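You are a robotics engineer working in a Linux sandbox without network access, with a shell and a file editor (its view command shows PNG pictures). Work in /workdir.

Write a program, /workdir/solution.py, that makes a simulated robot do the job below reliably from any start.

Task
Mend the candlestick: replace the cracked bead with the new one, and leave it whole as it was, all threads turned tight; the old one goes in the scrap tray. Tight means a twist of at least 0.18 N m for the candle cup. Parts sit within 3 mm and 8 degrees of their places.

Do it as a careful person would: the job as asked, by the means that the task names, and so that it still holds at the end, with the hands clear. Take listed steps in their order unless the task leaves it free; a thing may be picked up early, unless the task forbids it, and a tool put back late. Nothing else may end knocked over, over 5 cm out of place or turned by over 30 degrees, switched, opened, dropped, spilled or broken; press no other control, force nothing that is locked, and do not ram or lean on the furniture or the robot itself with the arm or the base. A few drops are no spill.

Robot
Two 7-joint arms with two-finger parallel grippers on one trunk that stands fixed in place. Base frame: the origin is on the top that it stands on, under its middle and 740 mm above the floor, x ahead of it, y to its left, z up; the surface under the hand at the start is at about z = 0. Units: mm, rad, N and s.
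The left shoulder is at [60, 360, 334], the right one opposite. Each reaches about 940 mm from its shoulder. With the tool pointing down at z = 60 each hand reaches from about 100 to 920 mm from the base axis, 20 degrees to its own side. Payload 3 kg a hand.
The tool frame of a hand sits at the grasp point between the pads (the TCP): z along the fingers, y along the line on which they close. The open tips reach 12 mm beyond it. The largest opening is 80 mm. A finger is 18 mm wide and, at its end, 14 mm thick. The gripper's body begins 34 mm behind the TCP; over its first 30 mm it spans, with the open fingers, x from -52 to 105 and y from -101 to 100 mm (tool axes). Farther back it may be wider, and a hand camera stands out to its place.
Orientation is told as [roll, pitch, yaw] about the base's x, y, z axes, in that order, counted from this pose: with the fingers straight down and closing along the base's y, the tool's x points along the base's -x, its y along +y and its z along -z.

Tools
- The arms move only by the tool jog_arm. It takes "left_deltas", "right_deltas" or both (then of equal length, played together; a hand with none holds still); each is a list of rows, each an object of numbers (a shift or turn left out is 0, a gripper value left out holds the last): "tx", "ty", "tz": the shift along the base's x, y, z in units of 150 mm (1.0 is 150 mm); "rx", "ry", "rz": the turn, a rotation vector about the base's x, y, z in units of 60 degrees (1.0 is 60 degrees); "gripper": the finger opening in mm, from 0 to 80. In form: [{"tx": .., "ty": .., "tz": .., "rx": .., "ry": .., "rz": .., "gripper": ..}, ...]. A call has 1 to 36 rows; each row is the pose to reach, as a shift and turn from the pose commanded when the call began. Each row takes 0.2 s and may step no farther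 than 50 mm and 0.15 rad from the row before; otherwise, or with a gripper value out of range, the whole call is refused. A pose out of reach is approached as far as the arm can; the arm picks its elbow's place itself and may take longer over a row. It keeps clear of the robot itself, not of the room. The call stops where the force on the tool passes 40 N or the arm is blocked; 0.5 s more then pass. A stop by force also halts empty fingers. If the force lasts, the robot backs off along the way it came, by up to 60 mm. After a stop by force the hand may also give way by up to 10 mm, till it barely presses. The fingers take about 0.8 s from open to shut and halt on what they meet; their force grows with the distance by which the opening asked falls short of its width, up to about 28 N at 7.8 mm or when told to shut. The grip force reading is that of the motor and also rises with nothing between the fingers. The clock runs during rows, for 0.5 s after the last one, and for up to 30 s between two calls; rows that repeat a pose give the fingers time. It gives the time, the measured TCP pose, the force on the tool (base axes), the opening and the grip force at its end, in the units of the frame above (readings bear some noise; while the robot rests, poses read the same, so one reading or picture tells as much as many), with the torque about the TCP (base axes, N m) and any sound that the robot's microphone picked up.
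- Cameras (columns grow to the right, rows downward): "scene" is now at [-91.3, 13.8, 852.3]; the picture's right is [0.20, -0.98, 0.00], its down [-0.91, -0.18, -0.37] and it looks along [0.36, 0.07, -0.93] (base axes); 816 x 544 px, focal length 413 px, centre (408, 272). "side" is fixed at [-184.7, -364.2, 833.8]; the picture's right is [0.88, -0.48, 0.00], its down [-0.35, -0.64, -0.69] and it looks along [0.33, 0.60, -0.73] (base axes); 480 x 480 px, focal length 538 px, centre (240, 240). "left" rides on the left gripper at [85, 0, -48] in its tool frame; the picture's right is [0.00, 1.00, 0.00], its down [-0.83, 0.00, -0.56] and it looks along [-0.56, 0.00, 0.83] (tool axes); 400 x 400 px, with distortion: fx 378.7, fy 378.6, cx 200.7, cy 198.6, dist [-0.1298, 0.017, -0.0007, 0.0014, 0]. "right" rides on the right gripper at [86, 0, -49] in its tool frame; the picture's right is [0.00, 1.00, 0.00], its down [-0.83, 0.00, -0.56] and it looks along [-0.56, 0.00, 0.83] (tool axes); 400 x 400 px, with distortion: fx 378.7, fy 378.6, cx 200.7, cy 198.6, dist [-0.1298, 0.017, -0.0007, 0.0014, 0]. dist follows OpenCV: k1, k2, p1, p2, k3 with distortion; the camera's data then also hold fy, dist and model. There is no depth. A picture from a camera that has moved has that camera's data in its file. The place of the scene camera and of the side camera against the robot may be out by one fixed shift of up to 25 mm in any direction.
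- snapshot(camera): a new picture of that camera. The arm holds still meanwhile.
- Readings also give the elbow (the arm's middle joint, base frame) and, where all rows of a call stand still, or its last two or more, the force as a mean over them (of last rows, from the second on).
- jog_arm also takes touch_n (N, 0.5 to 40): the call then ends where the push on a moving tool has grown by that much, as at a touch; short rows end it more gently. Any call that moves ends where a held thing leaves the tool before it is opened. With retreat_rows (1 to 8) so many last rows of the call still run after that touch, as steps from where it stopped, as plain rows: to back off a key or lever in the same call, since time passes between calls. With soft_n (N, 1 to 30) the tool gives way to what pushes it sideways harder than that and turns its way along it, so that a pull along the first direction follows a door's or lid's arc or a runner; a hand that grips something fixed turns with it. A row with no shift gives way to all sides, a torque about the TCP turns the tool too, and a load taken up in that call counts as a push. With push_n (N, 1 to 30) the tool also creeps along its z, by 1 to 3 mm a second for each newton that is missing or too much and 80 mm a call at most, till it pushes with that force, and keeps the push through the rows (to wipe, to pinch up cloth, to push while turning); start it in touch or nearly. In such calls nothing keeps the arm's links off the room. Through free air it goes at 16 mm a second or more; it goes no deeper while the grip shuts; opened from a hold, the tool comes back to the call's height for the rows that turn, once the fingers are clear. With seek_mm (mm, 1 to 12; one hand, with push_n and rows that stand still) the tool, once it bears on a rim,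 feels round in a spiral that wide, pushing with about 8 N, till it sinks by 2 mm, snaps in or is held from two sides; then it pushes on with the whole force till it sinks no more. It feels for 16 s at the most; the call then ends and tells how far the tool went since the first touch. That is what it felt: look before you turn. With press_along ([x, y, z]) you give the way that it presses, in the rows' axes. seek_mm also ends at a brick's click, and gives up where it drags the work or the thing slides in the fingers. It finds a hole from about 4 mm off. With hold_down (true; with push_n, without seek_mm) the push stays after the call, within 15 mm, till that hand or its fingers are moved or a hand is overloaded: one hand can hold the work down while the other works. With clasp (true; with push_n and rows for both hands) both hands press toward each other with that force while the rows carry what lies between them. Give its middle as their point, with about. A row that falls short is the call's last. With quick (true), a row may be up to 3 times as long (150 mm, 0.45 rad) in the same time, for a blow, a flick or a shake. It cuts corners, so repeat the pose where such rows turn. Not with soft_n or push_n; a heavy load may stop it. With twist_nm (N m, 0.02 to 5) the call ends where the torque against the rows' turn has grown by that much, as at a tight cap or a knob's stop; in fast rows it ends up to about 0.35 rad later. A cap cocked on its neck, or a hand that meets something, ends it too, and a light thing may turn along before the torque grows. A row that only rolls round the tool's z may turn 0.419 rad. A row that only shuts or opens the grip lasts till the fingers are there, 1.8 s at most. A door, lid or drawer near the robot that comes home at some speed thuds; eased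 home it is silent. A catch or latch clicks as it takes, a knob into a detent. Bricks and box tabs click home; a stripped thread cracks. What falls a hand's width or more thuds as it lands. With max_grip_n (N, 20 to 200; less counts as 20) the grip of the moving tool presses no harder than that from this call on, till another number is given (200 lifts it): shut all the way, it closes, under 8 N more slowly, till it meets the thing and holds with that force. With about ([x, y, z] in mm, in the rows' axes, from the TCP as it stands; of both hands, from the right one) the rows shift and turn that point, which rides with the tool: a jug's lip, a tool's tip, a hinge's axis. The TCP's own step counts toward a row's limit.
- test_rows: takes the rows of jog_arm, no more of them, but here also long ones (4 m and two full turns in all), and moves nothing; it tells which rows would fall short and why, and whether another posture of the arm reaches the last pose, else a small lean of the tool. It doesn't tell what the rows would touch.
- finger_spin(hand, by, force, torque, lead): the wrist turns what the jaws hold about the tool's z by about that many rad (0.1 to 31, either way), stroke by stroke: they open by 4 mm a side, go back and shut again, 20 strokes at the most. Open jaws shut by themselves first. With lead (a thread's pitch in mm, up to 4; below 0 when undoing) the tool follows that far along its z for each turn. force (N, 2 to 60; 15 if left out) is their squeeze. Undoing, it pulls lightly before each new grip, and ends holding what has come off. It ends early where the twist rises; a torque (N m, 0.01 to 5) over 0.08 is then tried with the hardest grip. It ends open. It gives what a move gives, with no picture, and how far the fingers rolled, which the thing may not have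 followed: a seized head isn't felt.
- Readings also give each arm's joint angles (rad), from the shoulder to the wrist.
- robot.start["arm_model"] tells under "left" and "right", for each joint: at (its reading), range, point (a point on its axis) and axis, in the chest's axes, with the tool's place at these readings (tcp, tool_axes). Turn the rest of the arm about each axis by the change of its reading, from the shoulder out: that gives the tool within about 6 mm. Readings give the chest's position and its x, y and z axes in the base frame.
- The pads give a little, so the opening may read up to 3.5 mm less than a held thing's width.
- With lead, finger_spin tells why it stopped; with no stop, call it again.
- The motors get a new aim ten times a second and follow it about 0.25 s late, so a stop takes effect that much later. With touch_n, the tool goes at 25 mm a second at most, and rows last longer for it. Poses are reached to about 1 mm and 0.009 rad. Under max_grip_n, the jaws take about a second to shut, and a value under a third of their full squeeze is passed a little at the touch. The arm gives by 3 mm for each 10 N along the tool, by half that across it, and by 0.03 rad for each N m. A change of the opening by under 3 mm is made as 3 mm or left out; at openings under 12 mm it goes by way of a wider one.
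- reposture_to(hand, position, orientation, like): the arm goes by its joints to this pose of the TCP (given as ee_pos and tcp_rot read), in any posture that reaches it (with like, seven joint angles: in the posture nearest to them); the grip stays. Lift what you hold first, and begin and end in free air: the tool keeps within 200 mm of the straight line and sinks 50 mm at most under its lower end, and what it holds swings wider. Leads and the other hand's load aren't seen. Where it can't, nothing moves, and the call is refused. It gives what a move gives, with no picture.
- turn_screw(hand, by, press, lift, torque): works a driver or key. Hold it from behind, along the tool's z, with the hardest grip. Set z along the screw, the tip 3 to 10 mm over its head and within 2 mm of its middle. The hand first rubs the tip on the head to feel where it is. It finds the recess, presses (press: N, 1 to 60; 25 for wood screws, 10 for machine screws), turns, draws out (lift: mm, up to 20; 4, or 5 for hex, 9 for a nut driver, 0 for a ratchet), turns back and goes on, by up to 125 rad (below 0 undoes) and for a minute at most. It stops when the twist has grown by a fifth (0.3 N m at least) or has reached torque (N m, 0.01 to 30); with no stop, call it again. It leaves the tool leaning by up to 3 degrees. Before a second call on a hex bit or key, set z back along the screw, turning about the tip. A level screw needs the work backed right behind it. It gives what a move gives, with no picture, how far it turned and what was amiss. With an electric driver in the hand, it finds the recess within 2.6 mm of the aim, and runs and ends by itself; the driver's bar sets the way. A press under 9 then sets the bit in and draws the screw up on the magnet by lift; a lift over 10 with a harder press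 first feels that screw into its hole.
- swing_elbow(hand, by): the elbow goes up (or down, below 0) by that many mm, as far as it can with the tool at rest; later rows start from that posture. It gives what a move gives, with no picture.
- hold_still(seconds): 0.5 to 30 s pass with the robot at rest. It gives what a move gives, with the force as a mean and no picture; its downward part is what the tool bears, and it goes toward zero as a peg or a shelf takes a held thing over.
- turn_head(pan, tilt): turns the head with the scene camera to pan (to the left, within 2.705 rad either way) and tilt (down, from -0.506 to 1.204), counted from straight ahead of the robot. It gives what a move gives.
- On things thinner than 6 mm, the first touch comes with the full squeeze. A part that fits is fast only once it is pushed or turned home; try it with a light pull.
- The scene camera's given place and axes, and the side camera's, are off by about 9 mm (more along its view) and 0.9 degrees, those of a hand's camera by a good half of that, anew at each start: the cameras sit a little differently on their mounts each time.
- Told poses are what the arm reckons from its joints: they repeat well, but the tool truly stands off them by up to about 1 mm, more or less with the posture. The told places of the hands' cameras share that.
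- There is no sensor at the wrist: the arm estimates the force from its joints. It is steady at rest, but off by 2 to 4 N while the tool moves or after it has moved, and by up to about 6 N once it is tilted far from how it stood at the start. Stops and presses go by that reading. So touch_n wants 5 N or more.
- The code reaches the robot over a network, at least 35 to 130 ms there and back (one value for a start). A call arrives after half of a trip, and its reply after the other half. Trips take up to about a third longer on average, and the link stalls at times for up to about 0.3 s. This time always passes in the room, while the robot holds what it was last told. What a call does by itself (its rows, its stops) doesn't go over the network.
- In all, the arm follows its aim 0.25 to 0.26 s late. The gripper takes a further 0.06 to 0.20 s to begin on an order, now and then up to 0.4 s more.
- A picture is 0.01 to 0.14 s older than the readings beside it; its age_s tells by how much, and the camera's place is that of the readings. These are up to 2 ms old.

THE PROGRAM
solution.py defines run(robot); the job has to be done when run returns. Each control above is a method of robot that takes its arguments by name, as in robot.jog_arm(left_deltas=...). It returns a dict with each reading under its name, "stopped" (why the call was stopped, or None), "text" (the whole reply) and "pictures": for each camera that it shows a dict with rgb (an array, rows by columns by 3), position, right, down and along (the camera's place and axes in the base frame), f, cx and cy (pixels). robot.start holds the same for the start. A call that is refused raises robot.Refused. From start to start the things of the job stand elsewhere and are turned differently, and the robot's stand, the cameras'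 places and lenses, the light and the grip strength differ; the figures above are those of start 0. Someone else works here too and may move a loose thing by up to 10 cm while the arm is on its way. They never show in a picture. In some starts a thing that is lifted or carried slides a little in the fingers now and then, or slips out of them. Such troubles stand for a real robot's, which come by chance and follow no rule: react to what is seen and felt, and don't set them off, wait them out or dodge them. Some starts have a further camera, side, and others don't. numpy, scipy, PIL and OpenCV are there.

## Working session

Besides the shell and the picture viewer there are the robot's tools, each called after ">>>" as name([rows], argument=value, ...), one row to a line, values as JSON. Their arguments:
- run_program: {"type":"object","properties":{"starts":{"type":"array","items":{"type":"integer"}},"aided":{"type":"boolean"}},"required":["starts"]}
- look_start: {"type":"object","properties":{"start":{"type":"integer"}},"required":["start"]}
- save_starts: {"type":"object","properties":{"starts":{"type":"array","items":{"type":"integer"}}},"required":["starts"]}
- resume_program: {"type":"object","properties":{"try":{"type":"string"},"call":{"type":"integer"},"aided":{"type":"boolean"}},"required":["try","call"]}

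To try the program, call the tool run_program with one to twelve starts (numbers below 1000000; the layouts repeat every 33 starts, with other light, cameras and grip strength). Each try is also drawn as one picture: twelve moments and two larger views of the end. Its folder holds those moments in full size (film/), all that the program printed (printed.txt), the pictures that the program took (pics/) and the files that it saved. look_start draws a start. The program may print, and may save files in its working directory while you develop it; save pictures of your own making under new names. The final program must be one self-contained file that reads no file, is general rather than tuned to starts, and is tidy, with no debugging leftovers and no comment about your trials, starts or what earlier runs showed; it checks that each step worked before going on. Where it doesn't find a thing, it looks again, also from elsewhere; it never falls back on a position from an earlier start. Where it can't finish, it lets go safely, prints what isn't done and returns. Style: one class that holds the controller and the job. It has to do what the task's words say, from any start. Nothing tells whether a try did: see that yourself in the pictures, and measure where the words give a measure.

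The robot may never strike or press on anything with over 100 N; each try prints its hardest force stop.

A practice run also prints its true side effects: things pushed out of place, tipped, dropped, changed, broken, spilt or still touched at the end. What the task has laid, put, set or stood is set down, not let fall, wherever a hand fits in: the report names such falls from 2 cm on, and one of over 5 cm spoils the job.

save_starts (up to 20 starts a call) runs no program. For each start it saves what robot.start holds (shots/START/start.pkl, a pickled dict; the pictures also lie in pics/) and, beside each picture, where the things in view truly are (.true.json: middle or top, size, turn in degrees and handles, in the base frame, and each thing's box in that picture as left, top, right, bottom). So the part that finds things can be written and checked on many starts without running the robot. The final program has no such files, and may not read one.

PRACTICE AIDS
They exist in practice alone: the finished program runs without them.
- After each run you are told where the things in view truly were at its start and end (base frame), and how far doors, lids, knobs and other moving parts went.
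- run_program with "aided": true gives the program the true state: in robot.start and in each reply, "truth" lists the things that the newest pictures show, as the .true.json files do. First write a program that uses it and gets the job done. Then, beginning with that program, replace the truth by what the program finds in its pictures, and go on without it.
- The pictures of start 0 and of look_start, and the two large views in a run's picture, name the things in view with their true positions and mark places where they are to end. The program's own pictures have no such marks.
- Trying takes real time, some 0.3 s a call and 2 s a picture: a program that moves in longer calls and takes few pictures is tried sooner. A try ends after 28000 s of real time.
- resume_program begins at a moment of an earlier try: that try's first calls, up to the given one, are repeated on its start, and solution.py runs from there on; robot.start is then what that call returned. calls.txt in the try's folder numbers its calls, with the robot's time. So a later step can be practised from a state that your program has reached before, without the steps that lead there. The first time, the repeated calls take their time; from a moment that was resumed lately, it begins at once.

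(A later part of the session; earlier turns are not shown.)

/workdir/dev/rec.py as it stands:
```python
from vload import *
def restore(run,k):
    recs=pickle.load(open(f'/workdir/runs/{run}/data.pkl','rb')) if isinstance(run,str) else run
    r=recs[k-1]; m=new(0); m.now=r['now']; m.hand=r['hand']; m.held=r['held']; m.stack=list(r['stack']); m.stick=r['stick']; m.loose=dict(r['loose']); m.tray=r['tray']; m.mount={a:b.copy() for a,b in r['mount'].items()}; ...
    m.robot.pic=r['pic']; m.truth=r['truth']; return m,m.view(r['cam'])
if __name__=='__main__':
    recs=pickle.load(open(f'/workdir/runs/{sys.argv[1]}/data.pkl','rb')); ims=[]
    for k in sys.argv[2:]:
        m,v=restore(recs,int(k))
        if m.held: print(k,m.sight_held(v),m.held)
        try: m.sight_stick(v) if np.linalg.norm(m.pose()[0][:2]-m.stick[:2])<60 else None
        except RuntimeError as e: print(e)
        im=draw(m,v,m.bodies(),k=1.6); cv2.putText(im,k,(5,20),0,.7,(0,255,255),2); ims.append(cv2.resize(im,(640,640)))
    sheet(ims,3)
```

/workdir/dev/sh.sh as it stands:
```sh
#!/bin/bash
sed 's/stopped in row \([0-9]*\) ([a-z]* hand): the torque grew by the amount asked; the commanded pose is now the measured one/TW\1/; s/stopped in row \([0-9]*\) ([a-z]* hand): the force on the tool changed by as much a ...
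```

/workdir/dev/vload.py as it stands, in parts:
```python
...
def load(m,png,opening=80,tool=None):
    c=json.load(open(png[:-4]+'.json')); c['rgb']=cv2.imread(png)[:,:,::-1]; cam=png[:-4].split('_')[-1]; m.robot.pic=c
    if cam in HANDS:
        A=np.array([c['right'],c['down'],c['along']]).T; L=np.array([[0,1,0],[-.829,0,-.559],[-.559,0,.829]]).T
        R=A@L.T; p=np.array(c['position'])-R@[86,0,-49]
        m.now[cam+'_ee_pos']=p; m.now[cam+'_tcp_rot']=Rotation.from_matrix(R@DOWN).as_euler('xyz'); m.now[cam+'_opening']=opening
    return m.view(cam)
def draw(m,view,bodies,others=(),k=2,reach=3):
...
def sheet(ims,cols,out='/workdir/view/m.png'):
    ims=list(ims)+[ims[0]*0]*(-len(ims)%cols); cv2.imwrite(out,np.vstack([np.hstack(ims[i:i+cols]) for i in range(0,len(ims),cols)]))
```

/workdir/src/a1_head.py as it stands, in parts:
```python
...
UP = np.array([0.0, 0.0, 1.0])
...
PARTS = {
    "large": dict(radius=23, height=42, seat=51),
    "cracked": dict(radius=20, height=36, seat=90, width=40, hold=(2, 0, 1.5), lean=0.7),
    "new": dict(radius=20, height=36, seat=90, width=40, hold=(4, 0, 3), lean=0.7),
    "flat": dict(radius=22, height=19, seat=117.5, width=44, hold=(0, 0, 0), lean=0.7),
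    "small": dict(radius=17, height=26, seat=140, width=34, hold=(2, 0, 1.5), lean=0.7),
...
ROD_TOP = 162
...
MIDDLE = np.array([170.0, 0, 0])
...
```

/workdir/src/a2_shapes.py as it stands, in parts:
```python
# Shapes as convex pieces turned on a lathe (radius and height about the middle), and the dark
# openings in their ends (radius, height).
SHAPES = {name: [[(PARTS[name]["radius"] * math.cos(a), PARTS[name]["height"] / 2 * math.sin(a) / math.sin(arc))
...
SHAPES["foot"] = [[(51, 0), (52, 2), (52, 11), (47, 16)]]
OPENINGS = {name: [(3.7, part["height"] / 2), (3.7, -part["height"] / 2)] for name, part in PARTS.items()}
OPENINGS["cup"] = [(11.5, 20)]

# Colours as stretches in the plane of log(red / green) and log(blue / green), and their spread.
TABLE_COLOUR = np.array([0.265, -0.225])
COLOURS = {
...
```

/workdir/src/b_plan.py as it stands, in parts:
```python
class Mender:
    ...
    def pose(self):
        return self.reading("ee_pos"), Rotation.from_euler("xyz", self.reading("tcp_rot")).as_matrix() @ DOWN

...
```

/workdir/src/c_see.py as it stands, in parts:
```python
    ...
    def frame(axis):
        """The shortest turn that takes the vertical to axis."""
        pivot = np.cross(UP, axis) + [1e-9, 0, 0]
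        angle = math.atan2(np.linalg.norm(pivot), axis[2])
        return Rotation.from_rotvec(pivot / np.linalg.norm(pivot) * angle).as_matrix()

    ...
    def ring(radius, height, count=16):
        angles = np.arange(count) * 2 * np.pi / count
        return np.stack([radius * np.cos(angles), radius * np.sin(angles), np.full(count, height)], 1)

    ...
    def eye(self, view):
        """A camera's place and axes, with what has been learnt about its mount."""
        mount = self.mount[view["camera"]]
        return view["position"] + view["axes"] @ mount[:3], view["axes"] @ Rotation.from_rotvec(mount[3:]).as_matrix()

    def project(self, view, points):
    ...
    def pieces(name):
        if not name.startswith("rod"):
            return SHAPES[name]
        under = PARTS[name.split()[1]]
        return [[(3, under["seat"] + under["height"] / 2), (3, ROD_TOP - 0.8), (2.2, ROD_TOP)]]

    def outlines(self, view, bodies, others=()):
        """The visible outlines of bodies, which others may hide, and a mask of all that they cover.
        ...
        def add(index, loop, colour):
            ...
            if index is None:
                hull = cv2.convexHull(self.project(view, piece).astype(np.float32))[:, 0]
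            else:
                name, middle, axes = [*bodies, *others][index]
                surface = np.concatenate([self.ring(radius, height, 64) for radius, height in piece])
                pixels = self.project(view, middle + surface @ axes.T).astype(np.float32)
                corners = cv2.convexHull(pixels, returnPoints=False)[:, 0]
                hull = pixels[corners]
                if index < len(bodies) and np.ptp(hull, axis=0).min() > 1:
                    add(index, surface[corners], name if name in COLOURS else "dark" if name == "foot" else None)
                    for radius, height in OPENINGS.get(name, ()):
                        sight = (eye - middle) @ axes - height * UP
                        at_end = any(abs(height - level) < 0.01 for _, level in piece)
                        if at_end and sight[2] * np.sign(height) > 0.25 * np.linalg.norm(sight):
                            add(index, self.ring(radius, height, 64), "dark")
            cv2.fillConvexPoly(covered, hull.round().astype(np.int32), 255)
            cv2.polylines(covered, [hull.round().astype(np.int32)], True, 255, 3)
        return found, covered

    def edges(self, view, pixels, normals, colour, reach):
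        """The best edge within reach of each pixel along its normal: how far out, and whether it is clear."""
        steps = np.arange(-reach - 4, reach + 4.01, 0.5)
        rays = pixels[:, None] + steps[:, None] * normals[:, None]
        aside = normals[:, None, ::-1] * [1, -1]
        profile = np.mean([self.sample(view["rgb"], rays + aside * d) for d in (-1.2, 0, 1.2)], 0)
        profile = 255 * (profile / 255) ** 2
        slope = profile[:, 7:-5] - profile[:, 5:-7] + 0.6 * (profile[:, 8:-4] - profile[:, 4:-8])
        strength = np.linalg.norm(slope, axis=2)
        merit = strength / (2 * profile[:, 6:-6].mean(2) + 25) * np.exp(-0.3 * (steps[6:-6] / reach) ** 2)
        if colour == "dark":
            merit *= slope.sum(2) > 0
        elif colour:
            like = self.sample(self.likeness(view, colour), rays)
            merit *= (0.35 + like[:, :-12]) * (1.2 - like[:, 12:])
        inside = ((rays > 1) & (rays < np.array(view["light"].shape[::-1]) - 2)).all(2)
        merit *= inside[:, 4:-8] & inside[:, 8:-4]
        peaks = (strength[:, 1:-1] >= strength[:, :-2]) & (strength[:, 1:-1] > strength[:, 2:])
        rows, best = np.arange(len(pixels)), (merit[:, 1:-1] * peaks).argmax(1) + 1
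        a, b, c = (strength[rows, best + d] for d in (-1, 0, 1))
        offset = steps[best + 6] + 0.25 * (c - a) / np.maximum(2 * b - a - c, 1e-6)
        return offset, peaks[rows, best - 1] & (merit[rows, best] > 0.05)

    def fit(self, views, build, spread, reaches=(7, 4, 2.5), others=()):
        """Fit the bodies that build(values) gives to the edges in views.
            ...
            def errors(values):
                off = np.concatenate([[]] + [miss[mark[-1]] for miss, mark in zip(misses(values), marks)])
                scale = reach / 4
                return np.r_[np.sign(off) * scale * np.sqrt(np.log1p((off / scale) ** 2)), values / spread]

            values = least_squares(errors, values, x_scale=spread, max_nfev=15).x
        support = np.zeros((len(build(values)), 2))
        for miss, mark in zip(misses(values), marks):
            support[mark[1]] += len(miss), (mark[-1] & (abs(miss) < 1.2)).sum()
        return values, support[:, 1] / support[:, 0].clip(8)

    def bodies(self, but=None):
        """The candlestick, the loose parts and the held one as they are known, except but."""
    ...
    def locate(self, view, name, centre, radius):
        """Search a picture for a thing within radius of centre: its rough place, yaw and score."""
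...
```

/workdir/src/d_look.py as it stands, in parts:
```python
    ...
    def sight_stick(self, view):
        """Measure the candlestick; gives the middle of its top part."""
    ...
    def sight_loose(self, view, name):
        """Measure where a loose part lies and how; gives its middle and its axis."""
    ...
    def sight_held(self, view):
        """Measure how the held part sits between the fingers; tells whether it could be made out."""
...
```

View /workdir/view/m.png

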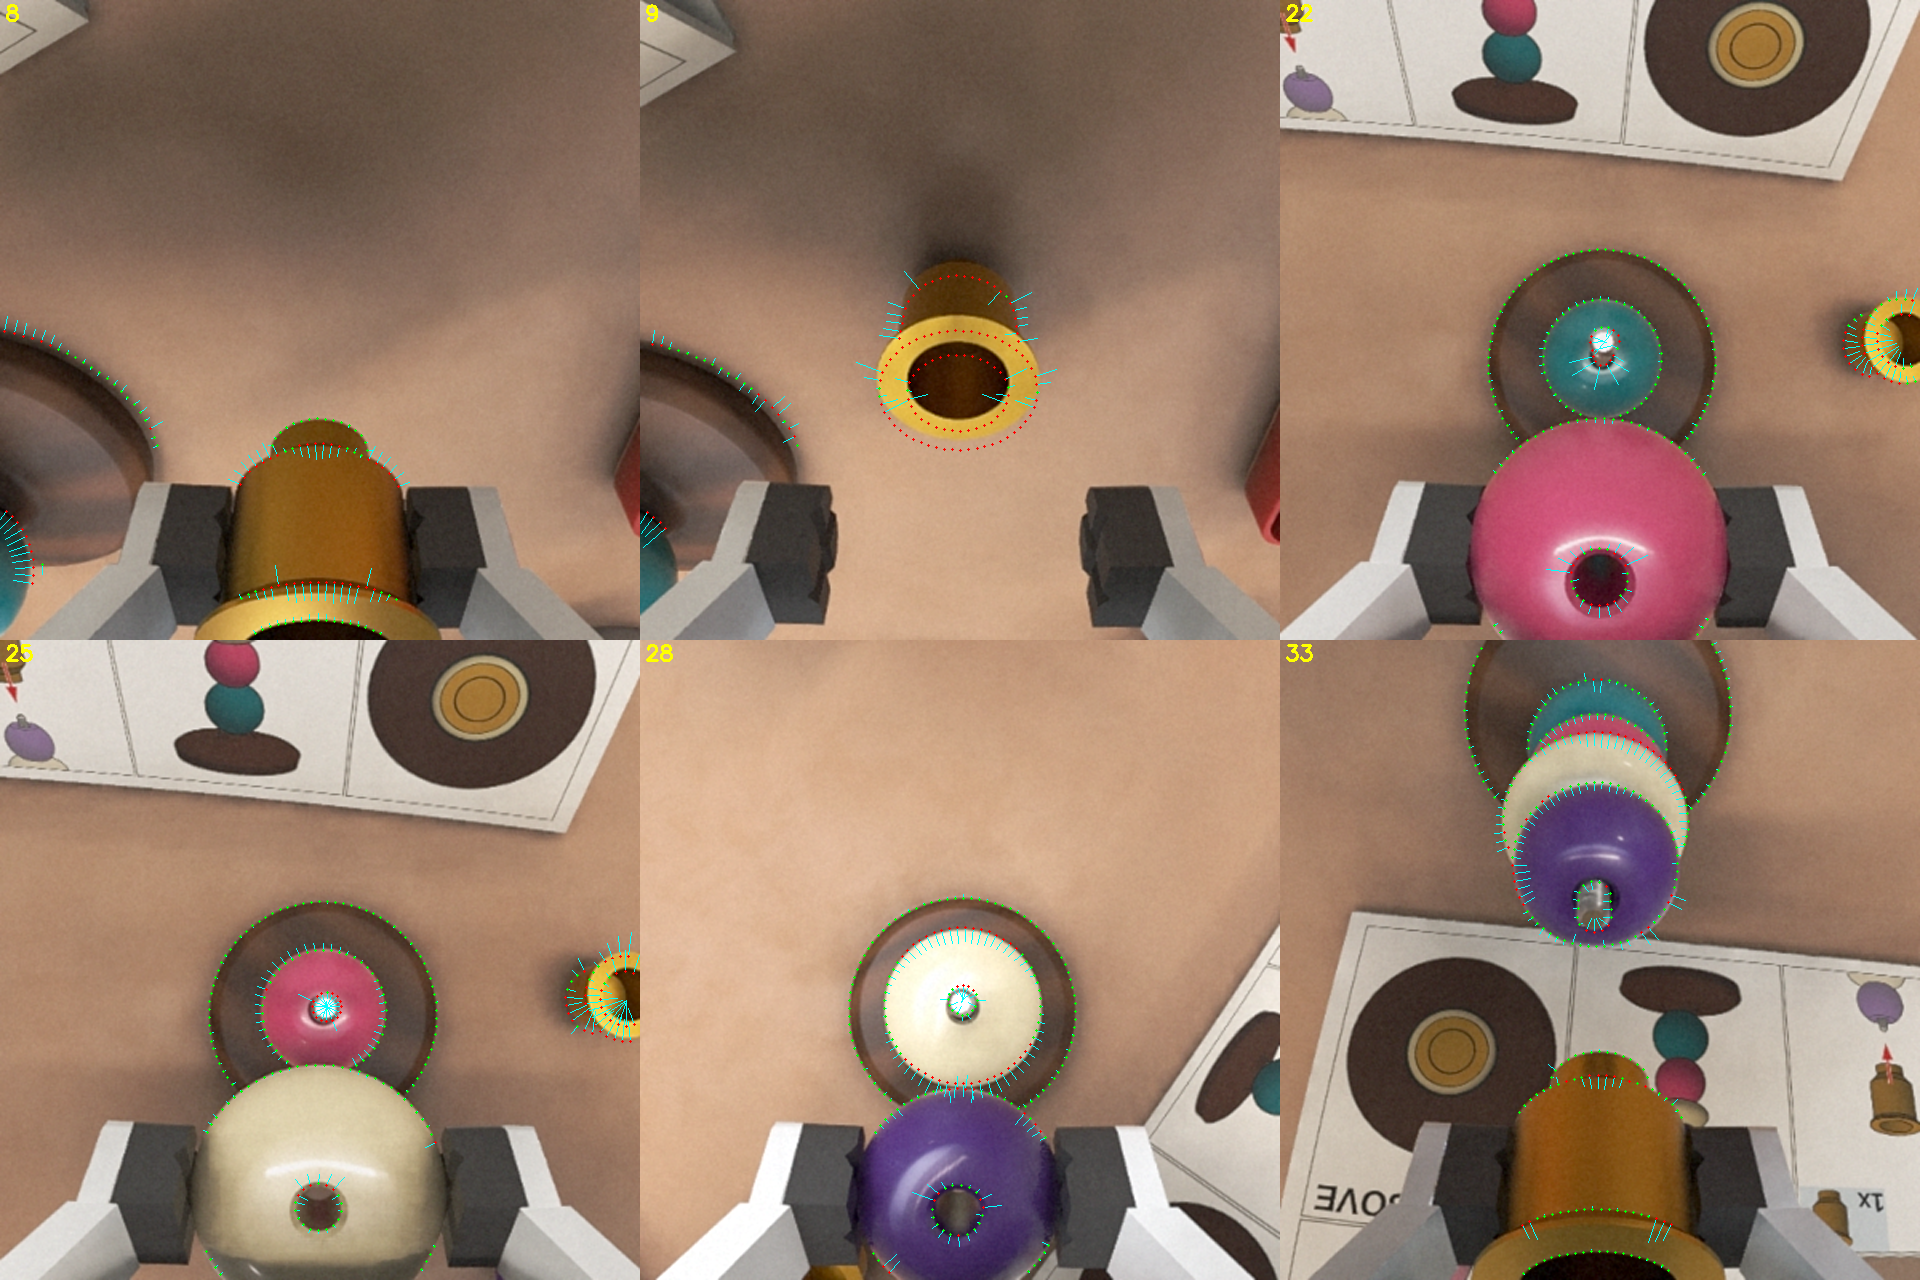

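```bash
cd /workdir/dev; cat > t8.py <<'E'
from rec import *
ims=[]
for run in ('016_start0','016_start5'):
    recs=pickle.load(open(f'/workdir/runs/{run}/data.pkl','rb')); seen=set()
    for k,r in enumerate(recs,1):
        if r['held'] and r['stick'] is not None and np.linalg.norm(np.array(r['now'][r['hand']+'_ee_pos'][:2])-r['stick'][:2])<45 and r['held'][0] not in seen and r['held'][0]!='cup':
            seen.add(r['held'][0]); m,v=restore(recs,k); m.sight_held(v); m.sight_stick(v)
            nm,c,a=m.bodies()[-1]
            for P,rr in ((c+a[:,2]*PARTS[nm]['height']/2,3.7),(m.stick+UP*162,3)):
                uv=m.project(v,P); K=6; M=np.array([[K,0,160-K*uv[0]],[0,K,160-K*uv[1]]])
                im=cv2.warpAffine(np.ascontiguousarray((255*(v['rgb'][:,:,::-1]/255)**.8).astype(np.uint8)),M,(320,320),flags=cv2.INTER_CUBIC)
                for q in m.project(v,P+m.ring(rr,0,24)@(a if rr>3 else np.eye(3)).T): cv2.circle(im,tuple(np.round((q-uv)*K+160).astype(int)),1,(0,255,0),-1)
                ims.append(im)
sheet(ims,6)
E
python3 t8.py; cd ..; dev/sh.sh 016_start5 | grep -v "push_n\|hold_still\|picture\|^fit\|^locate" | head -120
```

```text
[0] t=0 cpu=0 survey () right
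[0] t=0 cpu=0 stand_by () right
entered row 1 q [-0.15,-0.59,-0.18,2.51,-0.1,1.22,0.14] p [409.4,-490.0,380.0] t=1
[1] t=1 cpu=0 stand_by () left
entered row 2 q [0.01,-0.61,-0.32,2.5,-0.19,1.24,0.61] p [409.6,490.7,380.1] t=4
handicap right 4.99
handicap left 4.34
[5] t=6 cpu=3 stand_by () right
entered row 1 q [-0.15,-0.59,-0.18,2.51,-0.1,1.22,0.14] p [409.8,-490.4,380.0] t=8
[6] t=8 cpu=3 calibrate () left
entered row 0 q [0.98,-0.27,0.18,2.55,0.06,0.86,1.11] p [231.7,-34.1,265.8] t=12
entered row 16 q [1.11,-0.24,-0.12,2.56,-0.04,0.82,-1.07] p [292.3,-1.8,252.2] t=16
entered row 13 q [0.92,-0.18,0.42,2.56,-0.7,0.9,-1.07] p [236.3,-36.2,241.1] t=17
entered row 8 q [0.97,-0.18,0.08,2.54,0.02,0.78,-3.15] p [277.9,-22.3,235.4] t=21
mount [-0.1477,0.1095,4.2554,-0.0037,0.0017,-0.0037] stick [276.68,-24.73,0.0] true [277,-24,81] y-83 t0 tray (99.66,-163.53,-0.05) [102,-164,12] y177 t0 new ([184.16,107.44,18.0],[0.0,0.0,1.0]) [185,107,18] y-81 t0
[15] t=21 cpu=5 unscrew () left
entered row 8 q [0.9,-0.18,0.16,2.54,0.04,0.79,-3.15] p [277.0,-24.9,238.6] t=24
stick [276.78,-24.63,-0.0] top [276.92,-24.83,173.53] true [277,-24,81] y-83 t0 [277,-24,173] y-83 t0
[19] {'touch_n': 10} p[276.3,-24.9,179.7] yaw 2.09 F[-0.6,-0.1,1.3] M[0.17,-0.13,-0.07] op 49.9 None 
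seized (cup,[-0.13,-0.0,6.17],[-0.0,-0.0,-1.0]) op 29.8 grip 34.8 true [277,-24,173] y-83 t0 foot [277,-24,81] y-83 t0
[66] t=97 cpu=6 comes_off () left
[70] t=101 cpu=6 park () left
entered row 10 q [0.93,0.42,0.28,2.24,-0.26,0.51,0.37] p [238.9,-150.4,85.3] t=104
held True (cup,[-0.48,-0.37,5.04],[0.0,0.0,-1.0]) world [238.86,-150.97,80.26] tilt 0.4 true [239,-151,79] y95 t1
[74] {'touch_n': 14} p[240.0,-149.7,36.6] yaw -1.05 F[0.8,-0.9,-0.5] M[0.17,-0.02,-0.23] op 29.4 None 
[75] {'touch_n': 10} p[240.6,-148.8,27.7] yaw -1.05 F[0.7,-0.6,-1.1] M[0.0,-0.08,-0.17] op 29.4 None 
[76] {'touch_n': 6} p[239.5,-150.3,26.7] yaw -1.05 F[1.4,-1.0,-0.4] M[0.11,0.14,-0.22] op 29.4 TOUCH3
loose cup ([239.99,-151.43,20.0],[-0.0,0.0,1.0]) true [240,-150,20] y95 t0
[79] t=112 cpu=7 take_bead (small) left
entered row 17 q [0.97,0.33,0.31,2.02,-0.44,1.46,-0.34] p [266.4,-64.3,190.9] t=114
stick [276.36,-25.54,-0.0] top [276.24,-25.46,140.0] true [277,-25,81] y-82 t0 [277,-25,140] y-82 t0
[83] {'touch_n': 10} p[275.5,-28.2,144.3] yaw -1.83 F[-0.8,-0.9,0.8] M[0.41,-0.13,-0.03] op 53.6 None 
seized (small,[-0.46,-0.0,5.1],[0.64,-0.0,-0.76]) op 32.5 grip 34.9 true [276,-25,140] y-82 t0 foot [277,-25,81] y-82 t0
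[85] t=122 cpu=7 park () left
entered row 68 q [0.78,0.19,0.22,2.71,-0.91,0.87,-0.26] p [279.7,143.7,63.3] t=125
held True (small,[-0.95,-0.11,4.86],[0.7,0.0,-0.72]) world [280.8,145.84,58.97] tilt 4.2 true [281,147,59] y-97 t0
[89] {'touch_n': 14} p[295.4,172.7,26.7] yaw -2.10 F[-0.8,-3.6,1.7] M[0.29,-0.25,-0.03] op 32.5 None 
[90] {'touch_n': 10} p[298.6,177.8,21.2] yaw -2.09 F[-0.4,-2.9,2.4] M[0.28,-0.14,-0.03] op 32.5 None 
[91] {'touch_n': 6} p[299.3,178.3,17.5] yaw -2.09 F[-1.1,-1.7,3.4] M[0.36,-0.15,-0.07] op 32.5 None 
loose small ([300.72,180.6,16.65],[0.83,-0.06,0.56]) true [301,181,13] y-97 t0
[94] t=132 cpu=11 take_bead (flat) left
entered row 14 q [0.93,0.12,0.43,2.41,-0.83,1.07,-0.67] p [243.2,-44.6,171.0] t=139
stick [276.85,-25.81,0.0] top [276.69,-25.7,117.5] true [277,-25,81] y-82 t0 [277,-25,118] y-82 t0
[99] {'touch_n': 10} p[276.5,-26.3,125.8] yaw -2.61 F[-0.9,-2.4,-1.0] M[0.27,-0.28,0.13] op 64.5 None 
seized (flat,[-5.47,0.0,5.72],[0.64,-0.0,-0.76]) op 42.5 grip 35.4 true [277,-25,118] y-82 t1 foot [277,-25,81] y-82 t0
[105] t=151 cpu=12 park () left
entered row 9 q [1.21,0.55,0.2,2.06,-0.21,1.25,-0.01] p [150.1,-68.0,62.8] t=157
held True (flat,[-5.01,0.05,4.6],[0.72,-0.0,-0.7]) world [150.16,-68.85,56.05] tilt 5.6 true [150,-68,55] y-22 t1
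[110] {'touch_n': 14} p[150.2,-34.8,26.4] yaw -1.58 F[1.0,-0.9,0.3] M[0.47,0.08,-0.12] op 42.5 None 
[111] {'touch_n': 10} p[149.8,-29.7,21.1] yaw -1.57 F[-0.4,-1.7,0.5] M[0.43,-0.11,-0.3] op 42.5 None 
[112] {'touch_n': 6} p[149.8,-29.1,17.2] yaw -1.57 F[-0.7,-0.6,3.3] M[0.49,-0.1,-0.18] op 42.5 None 
loose flat ([149.81,-29.64,9.5],[0.0,-0.0,1.0]) true [150,-29,10] y-22 t0
[115] t=164 cpu=12 take_bead (cracked) left
entered row 18 q [1.23,0.46,-0.04,1.95,-0.22,1.39,-0.26] p [276.7,-66.9,136.0] t=168
stick [276.49,-25.83,0.0] top [276.51,-25.8,90.0] true [277,-25,81] y-82 t0 [277,-25,90] y-82 t0
[120] {'touch_n': 10} p[277.2,-27.8,89.9] yaw -1.57 F[1.0,-0.1,1.6] M[0.15,-0.03,-0.02] op 58.3 None 
seized (cracked,[2.05,-0.0,1.61],[0.65,-0.0,-0.76]) op 38.4 grip 34.7 true [277,-25,90] y-82 t0 foot [277,-25,81] y-82 t0
[126] t=180 cpu=13 scrap () left
entered row 4 q [0.56,0.56,0.84,2.33,2.14,0.13,0.16] p [120.4,-127.6,67.2] t=187
held True (cracked,[3.07,-0.68,2.7],[0.63,0.0,-0.78]) world [118.95,-131.48,67.14] tilt 1.4 true [119,-131,67] y69 t1
[131] {'touch_n': 14} p[105.8,-158.8,31.5] yaw 1.04 F[1.2,-0.8,-1.1] M[0.01,0.11,-0.32] op 38.1 None 
[132] {'touch_n': 10} p[102.9,-164.0,24.9] yaw 1.04 F[0.7,1.1,-0.7] M[-0.19,0.08,-0.15] op 38.1 None 
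[133] {'touch_n': 6} p[103.6,-164.0,22.5] yaw 1.04 F[0.7,0.5,0.5] M[-0.14,0.05,-0.11] op 38.1 None 
loose cracked ([102.14,-168.27,22.0],[-0.0,0.0,1.0]) true [102,-167,22] y70 t0
[136] t=194 cpu=14 pick (new) left
entered row 165 q [0.41,0.28,0.4,2.59,0.31,0.93,0.3] p [226.5,95.9,63.0] t=201
loose new ([184.63,106.36,18.0],[0.0,-0.0,1.0]) true [185,107,18] y-81 t0
[143] {'touch_n': 10} p[189.6,104.3,17.8] yaw -0.26 F[0.2,0.8,0.3] M[0.14,0.04,-0.02] op 60.1 None 
seized (new,[4.31,-0.0,2.98],[0.64,0.0,-0.76]) op 37.8 grip 34.5 true [185,107,18] y-81 t0 foot [277,-25,81] y-82 t0
[149] t=212 cpu=15 thread () left
entered row 18 q [0.84,0.39,0.39,1.94,-0.35,1.53,-0.18] p [276.8,-63.0,190.1] t=216
held True (new,[4.86,-0.23,1.75],[0.69,-0.0,-0.73]) world [276.57,-58.16,191.89] tilt 3.3 true [277,-57,190] y-156 t0
stick [276.45,-25.68,-0.0] top [276.55,-25.68,51.0] true [277,-25,81] y-82 t0 [277,-25,51] y-82 t0
[158] {'touch_n': 6} p[277.3,-29.9,169.5] yaw -1.58 F[-0.3,-1.9,1.9] M[0.26,-0.04,-0.15] op 37.5 None 
[159] {'touch_n': 10} p[276.7,-30.7,89.2] yaw -1.57 F[-2.0,0.8,8.8] M[0.16,-0.07,0.05] op 37.5 None 
stick [276.45,-25.68,0.0] top [276.62,-25.52,90.0] true [277,-25,81] y-82 t0 [277,-25,90] y-156 t0
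[162] t=229 cpu=16 pick (flat) left
entered row 165 q [1.02,0.58,0.41,2.05,-0.34,1.28,0.07] p [149.0,-68.3,63.3] t=232
loose flat ([149.81,-29.88,9.5],[-0.0,-0.0,1.0]) true [150,-29,10] y-22 t0
[167] {'touch_n': 10} p[149.8,-30.2,17.4] yaw -1.60 F[0.4,-1.4,1.7] M[0.24,-0.1,0.03] op 63.5 None 
seized (flat,[-5.05,-0.0,6.34],[0.64,-0.0,-0.76]) op 42.2 grip 35.0 true [150,-29,10] y-22 t0 foot [277,-25,81] y-82 t0
[169] t=239 cpu=16 thread () left
entered row 19 q [0.97,0.39,0.17,1.91,-0.17,1.55,-0.09] p [285.2,-57.0,190.1] t=243
held True (flat,[-4.16,-0.32,5.4],[0.72,-0.0,-0.7]) world [284.84,-56.77,183.29] tilt 5.5 true [285,-56,182] y-5 t1
stick [276.38,-25.71,-0.0] top [276.64,-25.65,90.0] true [277,-25,81] y-82 t0 [277,-25,90] y-156 t0
[178] {'touch_n': 6} p[277.1,-26.1,169.4] yaw -1.31 F[-1.3,-2.6,1.4] M[0.35,-0.08,-0.3] op 42.2 None 
[179] {'touch_n': 10} p[276.6,-26.4,125.3] yaw -1.31 F[-0.1,1.9,5.6] M[0.36,0.16,-0.01] op 42.2 None 
stick [276.59,-25.53,0.0] top [276.46,-25.38,117.5] true [277,-25,81] y-82 t0 [277,-25,118] y-6 t0
[182] t=255 cpu=17 pick (small) left
entered row 10 q [2.17,0.37,-1.01,2.78,2.55,-0.0,1.73] p [278.1,182.0,74.2] t=271
loose small ([301.67,180.74,13.0],[0.0,0.0,1.0]) true [301,181,13] y-97 t0
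[190] t=271 cpu=21 pick (small) left
entered row 109 q [1.58,0.16,-0.54,2.8,-1.0,0.71,-0.34] p [274.1,150.4,63.3] t=282
loose small ([300.99,181.02,13.0],[-0.0,-0.0,1.0]) true [301,181,13] y-97 t0
[196] {'touch_n': 10} p[299.2,179.3,17.3] yaw -2.31 F[0.4,0.5,0.3] M[0.09,-0.15,-0.03] op 54.2 None 
seized (small,[-0.84,0.0,4.8],[0.65,0.0,-0.76]) op 32.2 grip 35.2 true [301,181,13] y-97 t0 foot [277,-25,81] y-82 t0
[198] t=289 cpu=22 thread () left
entered row 14 q [1.76,0.07,-0.4,2.42,-0.76,1.05,-0.73] p [246.7,-43.1,189.2] t=293
held True (small,[-0.81,0.3,4.31],[0.71,0.0,-0.7]) world [248.76,-42.27,185.41] tilt 4.8 true [249,-42,185] y-115 t0
stick [277.09,-25.37,0.0] top [276.62,-25.2,117.5] true [277,-25,81] y-82 t0 [277,-25,118] y-6 t0
[207] {'touch_n': 6} p[274.6,-26.5,177.7] yaw -2.62 F[-1.1,-0.8,1.5] M[0.23,-0.09,-0.07] op 32.2 TOUCH4
Trouble: the small bead didn't find the rod.
[208] t=299 cpu=23 thread () left
entered row 18 q [1.43,0.43,-0.24,1.89,-0.19,1.58,-0.33] p [276.5,-59.8,188.5] t=303
held True (small,[-0.6,0.29,3.68],[0.7,0.0,-0.71]) world [276.8,-57.59,185.5] tilt 0.9 true [277,-57,185] y-55 t5
stick [276.71,-25.7,0.0] top [276.53,-25.53,117.5] true [277,-25,81] y-82 t0 [277,-25,118] y-6 t0
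[217] {'touch_n': 6} p[276.1,-27.1,177.0] yaw -1.57 F[-0.5,-3.2,1.3] M[0.18,0.04,-0.11] op 32.2 TOUCH5
Trouble: the small bead didn't find the rod.
[218] t=309 cpu=24 thread () left
entered row 18 q [1.4,0.42,-0.22,1.9,-0.19,1.57,-0.32] p [276.9,-60.3,187.5] t=310
held True (small,[-0.43,-0.2,3.87],[0.71,-0.0,-0.7]) world [276.71,-57.86,184.46] tilt 0.2 true [277,-57,184] y-55 t4
stick [276.51,-25.63,0.0] top [276.33,-25.51,117.5] true [277,-25,81] y-82 t0 [277,-25,118] y-6 t0
[226] {'touch_n': 6} p[276.5,-29.2,168.8] yaw -1.57 F[-0.4,-0.8,2.3] M[0.28,-0.03,-0.15] op 32.2 None 
[227] {'touch_n': 10} p[276.4,-28.8,143.9] yaw -1.57 F[-0.2,0.4,7.5] M[0.44,0.09,0.02] op 32.2 None 
stick [276.48,-25.55,-0.0] top [276.24,-25.19,140.0] true [277,-25,81] y-82 t0 [277,-24,140] y-55 t0
[230] t=322 cpu=24 pick (cup) left
entered row 93 q [1.02,0.41,0.2,2.24,-0.17,0.5,0.21] p [240.4,-152.2,86.1] t=326
loose cup ([239.81,-151.01,20.0],[-0.0,0.0,1.0]) true [240,-150,20] y95 t0
[235] {'touch_n': 10} p[239.4,-151.0,25.4] yaw -1.14 F[-0.8,0.1,0.6] M[0.07,-0.14,-0.18] op 48.0 None 
seized (cup,[-0.13,0.0,6.7],[0.01,0.01,-1.0]) op 29.8 grip 34.5 true [240,-150,20] y95 t0 foot [277,-25,81] y-82 t0
```

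View /workdir/view/m.png

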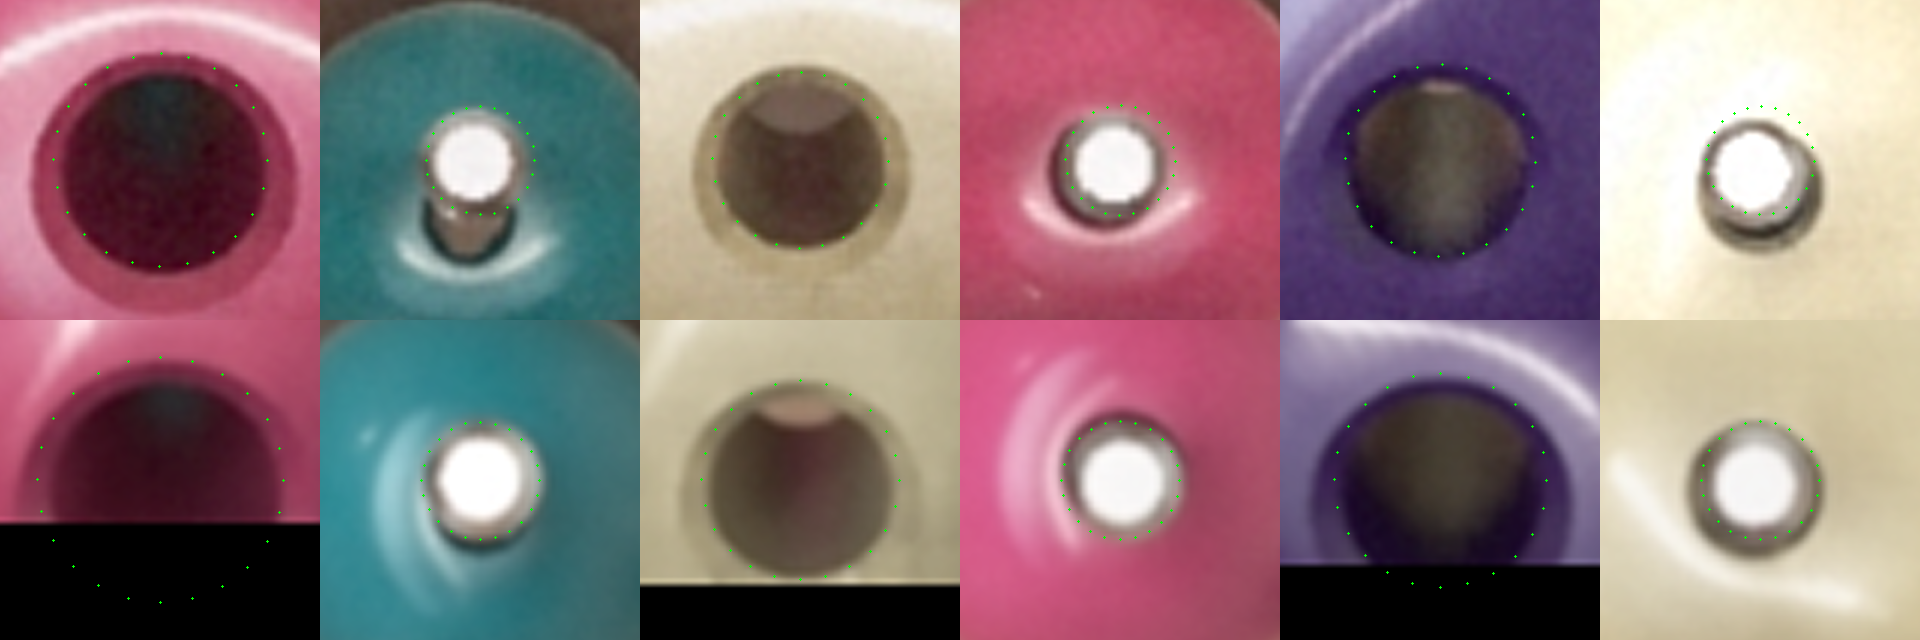

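```bash
cd /workdir; python3 - <<'E'
p='src/c_see.py'; s=open(p).read()
old=s[s.index("                    for radius, height in OPENINGS"):s.index("            cv2.fillConvexPoly")]
new='''                    for radius, height, inside, steep in RINGS.get(name.split()[0], ()):
                        sight = (eye - middle) @ axes - height * UP
                        at_end = abs(height) <= max(abs(level) for _, level in piece) and piece is self.pieces(name)[-1]
                        if at_end and sight[2] * np.sign(height) > steep * np.linalg.norm(sight):
                            add(index, self.ring(radius, height, 64), inside)
'''
new='''                    for radius, height, inside, steep in RINGS.get(name.split()[0], ()) * last:
                        sight = (eye - middle) @ axes - height * UP
                        if sight[2] * np.sign(height) > steep * np.linalg.norm(sight):
                            add(index, self.ring(radius, height, 64), inside)
'''
s=s.replace(old,new)
s=s.replace('''                if index < len(bodies) and np.ptp''','''                last = piece == self.pieces(name)[-1]
                if index < len(bodies) and np.ptp''')
s=s.replace('''        if colour == "dark":
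            merit *= slope.sum(2) > 0
''','''        if colour in ("dark", "bright"):
            merit *= (slope.sum(2) > 0) == (colour == "dark")
''')
open(p,'w').write(s)
p='src/a2_shapes.py'; s=open(p).read()
old=s[s.index("OPENINGS = {"):s.index("\n# Colours as")]
new='''RINGS = {name: [(3.5, end * (PARTS[name]["height"] / 2 - 1), None, 0.4) for end in (1, -1)] for name in PARTS}
RINGS["cup"] = [(11.5, 20, "dark", 0.25)]
RINGS["rod"] = [(2.2, ROD_TOP, "bright", 0.97)]
'''
s=s.replace(old,new).replace("and the dark\n# openings in their ends (radius, height).","and the rings\n# on their ends (radius, height, shade inside, least cosine of the view from which they show).")
open(p,'w').write(s)
E
cd dev; cat > t9.py <<'E'
from rec import *
from scipy.optimize import least_squares as ls
# measure inner hole ring against silhouette-only centre, upright beads
data={}
for run in ('016_start0','016_start5','016_start22'):
    recs=pickle.load(open(f'/workdir/runs/{run}/data.pkl','rb'))
    for k,r in enumerate(recs,1):
        if r['cam']=='scene': continue
        m,v=restore(recs,k)
        if m.held and m.held[0]!='cup':
            nm,c,a=m.held; p,R=m.pose(); T={'new':'bead'}.get(nm,nm+' bead'); t=r['truth'][T]
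            if t['tilt']>1: continue
            c=p+R@c; keep=RINGS[nm]; RINGS[nm]=[]; v['blinds']=[]
            b=lambda x:[(nm,c+x,np.eye(3))]
            x,s=m.fit([v],b,np.array([3.,3,3]),(16,8,4,2)); c2=c+x
            H=PARTS[nm]['height']/2
            # radial profile edges about the hole
            best=None
            for z0 in (H-1,):
                x=np.array([3.5,z0,0])
                for reach in (6,3,2,2):
                    P=lambda x:m.project(v,c2+m.ring(x[0],x[1],40)+R[:,1]*x[2])
                    uv=P(x); n=uv-uv.mean(0); n/=np.linalg.norm(n,axis=1)[:,None]
                    off,ok=m.edges(v,uv,n,None,reach); e=(uv*n).sum(1)+off
                    x=ls(lambda x:((P(x)*n).sum(1)-e)[ok],x,loss='cauchy',f_scale=.5).x if ok.sum()>8 else x
            RINGS[nm]=keep
            print(run,k,nm,'shift',((c2-c)@R).round(2),s.round(2),'hole r,dz,y',(x-[0,H,0]).round(2),ok.sum())
E
python3 t9.py
```

```text
016_start0 11 small shift [0.42 0.29 0.7 ] [0.81] hole r,dz,y [ 4.08 -2.11 -0.27] 40
016_start0 14 flat shift [1.13 0.07 0.19] [0.92] hole r,dz,y [ 3.56 -0.82  0.09] 40
016_start0 17 cracked shift [ 0.48  0.09 -0.46] [0.9] hole r,dz,y [ 3.55 -0.57  0.09] 40
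016_start0 18 cracked shift [-0.05  0.36 -0.65] [0.94] hole r,dz,y [ 3.99 -1.74  0.37] 40
016_start0 22 new shift [-1.68 -0.38 -1.38] [0.98] hole r,dz,y [ 3.59 -0.51  0.14] 40
016_start0 25 flat shift [ 0.15 -0.73  0.48] [0.94] hole r,dz,y [3.56 0.01 0.03] 40
016_start0 28 small shift [ 3.   -1.06 -4.34] [0.67] hole r,dz,y [ 3.55 -4.83  0.34] 40
016_start0 30 small shift [ 1.05 -0.31 -0.71] [0.78] hole r,dz,y [ 3.56 -0.91 -0.14] 40
016_start5 11 small shift [ 4.07  0.16 -4.16] [0.66] hole r,dz,y [ 3.49 -4.65 -0.04] 31
016_start5 14 flat shift [ 0.05  0.02 -0.6 ] [0.83] hole r,dz,y [ 3.84 -1.93 -0.09] 30
016_start5 17 cracked shift [ 1.14 -0.66  0.95] [0.91] hole r,dz,y [4.08 1.39 0.57] 16
016_start5 20 new shift [-0.18 -0.18 -0.49] [1.] hole r,dz,y [ 3.56 -0.73  0.06] 23
016_start5 23 flat shift [ 0.57 -0.28 -0.51] [0.78] hole r,dz,y [ 3.56 -0.79 -0.09] 33
016_start5 27 small shift [ 2.51  0.77 -2.39] [0.74] hole r,dz,y [ 4.04 -2.96  0.08] 26
016_start22 16 flat shift [-0.03  0.56  0.04] [0.93] hole r,dz,y [ 3.99 -1.69  0.07] 40
```

```bash
cd /workdir/dev; cat > t10.py <<'E'
from rec import *
cases=[]
for run in sys.argv[1:]:
    recs=pickle.load(open(f'/workdir/runs/{run}/data.pkl','rb'))
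    for k,r in enumerate(recs,1):
        if r['cam']!='scene' and r['held'] and r['held'][0]!='cup':
            nm=r['held'][0]; t=r['truth'][{'new':'bead'}.get(nm,nm+' bead')]
            if t['tilt']<=1: cases.append((run,k,*restore(recs,k)))
for run,k,m,v in cases:
    out=f'{run[4:]} {k} {m.held[0]:8s}'
    for rings in ([(3.55,-.7,None)],[(3.55,-.7,'dark')],[(3.55,-.7,None),(4.35,0,None)]):
        for nm in ('new','cracked','flat','small'): RINGS[nm]=[(r,e*(PARTS[nm]['height']/2+z),c,.4) for r,z,c in rings for e in (1,-1)]
        nm,c,a=m.held; p,R=m.pose()
        b=lambda x:[(nm,p+R@(c+x[:3]),m.frame(Rotation.from_rotvec(R[:,1]*x[3]).apply(UP)))]
        x,s=m.fit([v],b,np.array([1,.5,1,.1]),(16,8,4,2)); x0,s0=m.fit([v],b,np.array([1,.5,1,1e-4]),(16,8,4,2))
        out+=f' | {np.degrees(x[3]):4.1f} {s[0]:.2f} {x0[:3].round(1)} {s0[0]:.2f}'
    print(out)
E
python3 t10.py 016_start0 016_start5 016_start22
```

```text
start0 11 small    |  0.8 1.00 [0.1 0.3 1. ] 1.00 | -3.3 0.77 [0.3 0.2 0.8] 0.84 | -0.4 0.78 [0.2 0.2 0.9] 0.88
start0 14 flat     | -0.3 1.00 [1.1 0.1 0.2] 1.00 | -0.3 1.00 [1.1 0.1 0.2] 1.00 | -0.6 0.87 [1.1 0.1 0.2] 0.91
start0 17 cracked  |  0.2 0.98 [ 0.5  0.2 -0.5] 1.00 |  0.2 0.98 [ 0.5  0.2 -0.5] 1.00 | -0.2 0.83 [ 0.6  0.1 -0.5] 0.86
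start0 18 cracked  |  0.0 0.96 [-0.   0.4 -0.7] 0.96 |  0.0 0.96 [-0.   0.4 -0.7] 0.96 | -0.4 0.79 [ 0.1  0.4 -0.7] 0.83
start0 22 new      |  0.3 1.00 [-1.6 -0.3 -1.5] 0.98 |  0.3 1.00 [-1.6 -0.3 -1.5] 0.98 | -0.7 0.79 [-1.5 -0.3 -1.5] 0.81
start0 25 flat     |  0.9 0.98 [ 0.4 -0.7  0.1] 0.95 |  0.9 0.98 [ 0.4 -0.7  0.1] 0.95 |  0.3 0.82 [ 0.4 -0.7  0.2] 0.82
start0 28 small    | -0.1 0.89 [-0.2 -0.6 -0.8] 0.87 |  0.7 0.76 [-0.1 -0.6 -0.9] 0.73 | -0.5 0.77 [-0.1 -0.6 -0.9] 0.81
start0 30 small    |  1.0 1.00 [ 0.7 -0.4 -0.4] 0.94 | -3.7 0.75 [ 0.7 -0.2 -0.4] 0.77 |  0.6 0.82 [ 0.6 -0.3 -0.3] 0.83
start5 11 small    | -3.7 0.83 [-0.7  0.   0.1] 0.96 | -3.9 0.79 [-0.5 -0.1 -0.2] 0.82 | -1.5 0.82 [-1.1 -0.   0.4] 0.78
start5 14 flat     | -3.8 0.91 [ 0.1  0.  -0.6] 0.93 | -3.8 0.91 [ 0.1  0.  -0.6] 0.93 | -0.8 0.93 [-0.1  0.  -0.4] 0.90
start5 17 cracked  |  1.7 0.97 [ 2.  -0.6 -0. ] 0.89 |  1.7 0.97 [ 2.  -0.6 -0. ] 0.89 |  1.4 0.98 [ 2.  -0.6  0. ] 0.92
start5 20 new      | -2.3 0.90 [-0.2 -0.1 -0.5] 0.83 | -2.3 0.90 [-0.2 -0.1 -0.5] 0.83 | -0.8 0.95 [-0.4 -0.1 -0.3] 0.95
start5 23 flat     |  0.4 1.00 [ 0.5 -0.3 -0.4] 1.00 |  0.7 0.96 [ 0.5 -0.3 -0.4] 0.96 | -0.8 0.89 [ 0.4 -0.3 -0.3] 0.92
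start5 27 small    | -4.5 0.69 [-0.2  0.3  0.4] 0.56 | -4.5 0.68 [-0.2  0.3  0.4] 0.56 | -2.2 0.75 [ 0.4  0.4 -0.2] 0.64
start22 16 flat     | -0.7 0.94 [ 0.3  0.5 -0.3] 0.98 | -0.7 0.94 [ 0.3  0.5 -0.3] 0.98 | -1.3 0.82 [ 0.3  0.5 -0.3] 0.83
```

```bash
cd /workdir; python3 - <<'E'
p='src/a2_shapes.py'; s=open(p).read()
old=s[s.index("RINGS = {"):s.index('RINGS["cup"]')]
new='''RINGS = {name: [(radius, end * (part["height"] / 2 - depth), None, 0.4) for end in (1, -1)
                for radius, depth in ((3.55, 0.7), (4.35, 0))] for name, part in PARTS.items()}
'''
s=s.replace(old,new); open(p,'w').write(s)
p='src/c_see.py'; s=open(p).read()
s=s.replace("(abs(miss) < 1.2)","(abs(miss) < 1.4)")
open(p,'w').write(s)
E
cd dev; cat > t11.py <<'E'
from rec import *
ims=[]; import matplotlib
E
cat > t11.py <<'E'
from rec import *
ims=[]; P=np.zeros((500,500,3),np.uint8)
def dots(ch,col):
    for a,b in ch[::max(1,len(ch)//1500)]: cv2.circle(P,(int(100+a*250),int(60-b*150)),0,col,-1)
for run in sys.argv[1:]:
    recs=pickle.load(open(f'/workdir/runs/{run}/data.pkl','rb'))
    for k,r in enumerate(recs,1):
        if r['held'] or r['cam']=='scene': continue
        m,v=restore(recs,k); p,R=m.pose()
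        for nm in ('cup','small'):
            if nm in m.loose and np.linalg.norm(p+60*R[:,2]-m.loose[nm][0])<25:
                c,a=m.sight_loose(v,nm); B=[(nm,c,m.frame(a))]; print(run,k,nm,c.round(1),a.round(2),m.fit([v],lambda x:B,np.ones(1),(2.5,))[1],m.locate(v,nm,c,100)[2])
                im=draw(m,v,B,k=2.4)[280:680,280:680]; ims.append(im)
                if nm=='cup':
                    v['blinds']=[]; cov=cv2.erode(m.outlines(v,B)[1],np.ones((9,9)))>0; dots(v['chroma'][cov],(0,255,255))
for n in (2,13,16,29,36):
    m=new(n); v=load(m,f'/workdir/shots/{n}/pics/000_scene.png'); p,_,s=m.locate(v,'cup',MIDDLE+20*UP,420); uv=m.project(v,p).astype(int); print(n,p,s,v['chroma'][uv[1],uv[0]],v['light'][uv[1],uv[0]])
    dots(v['chroma'][uv[1]-5:uv[1]+6,uv[0]-5:uv[0]+6].reshape(-1,2),(255,0,255))
for a,b in ((0,0),(.5,0),(1,0),(0,-1),(0,-2),(.5,-1)): cv2.circle(P,(int(100+a*250),int(60-b*150)),3,(255,255,255),1)
ims.append(cv2.resize(P,(400,400))); sheet(ims,5)
E
python3 t11.py 016_start0 016_start5 016_start22
```

```text
016_start0 9 cup [273.4  -1.8  20. ] [ 0. -0.  1.] [1.] 0.5502241912948536
016_start0 12 small [149.4  29.6  16.7] [-0.58 -0.6   0.55] [0.76744186] 0.7531532862160996
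016_start0 27 small [149.5  29.9  16.8] [0.85 0.23 0.47] [0.8372093] 0.7493314548334954
016_start0 32 cup [274.1  -1.9  20. ] [ 0. -0.  1.] [0.96638655] 0.5623567610601553
016_start5 9 cup [ 240.  -151.4   20. ] [-0.  0.  1.] [0.90839695] 0.5804568441896906
016_start5 12 small [300.6 180.7  16.6] [-0.39  0.72  0.57] [0.5] 0.8560437449875565
016_start5 25 small [301.6 180.8  13. ] [0. 0. 1.] [0.81111111] 0.8681243277152398
016_start5 26 small [301. 181.  13.] [ 0. -0.  1.] [0.86666667] 0.9559827569134294
016_start5 31 cup [ 239.8 -151.    20. ] [-0.  0.  1.] [0.90769231] 0.5702189481511275Traceback (most recent call last):
  File "/workdir/dev/t11.py", line 12, in <module>
    c,a=m.sight_loose(v,nm); B=[(nm,c,m.frame(a))]; print(run,k,nm,c.round(1),a.round(2),m.fit([v],lambda x:B,np.ones(1),(2.5,))[1],m.locate(v,nm,c,100)[2])
        ~~~~~~~~~~~~~^^^^^^
  File "<string>", line 820, in sight_loose
  File "<string>", line 732, in miss
RuntimeError: the candle cup isn't where it was
```

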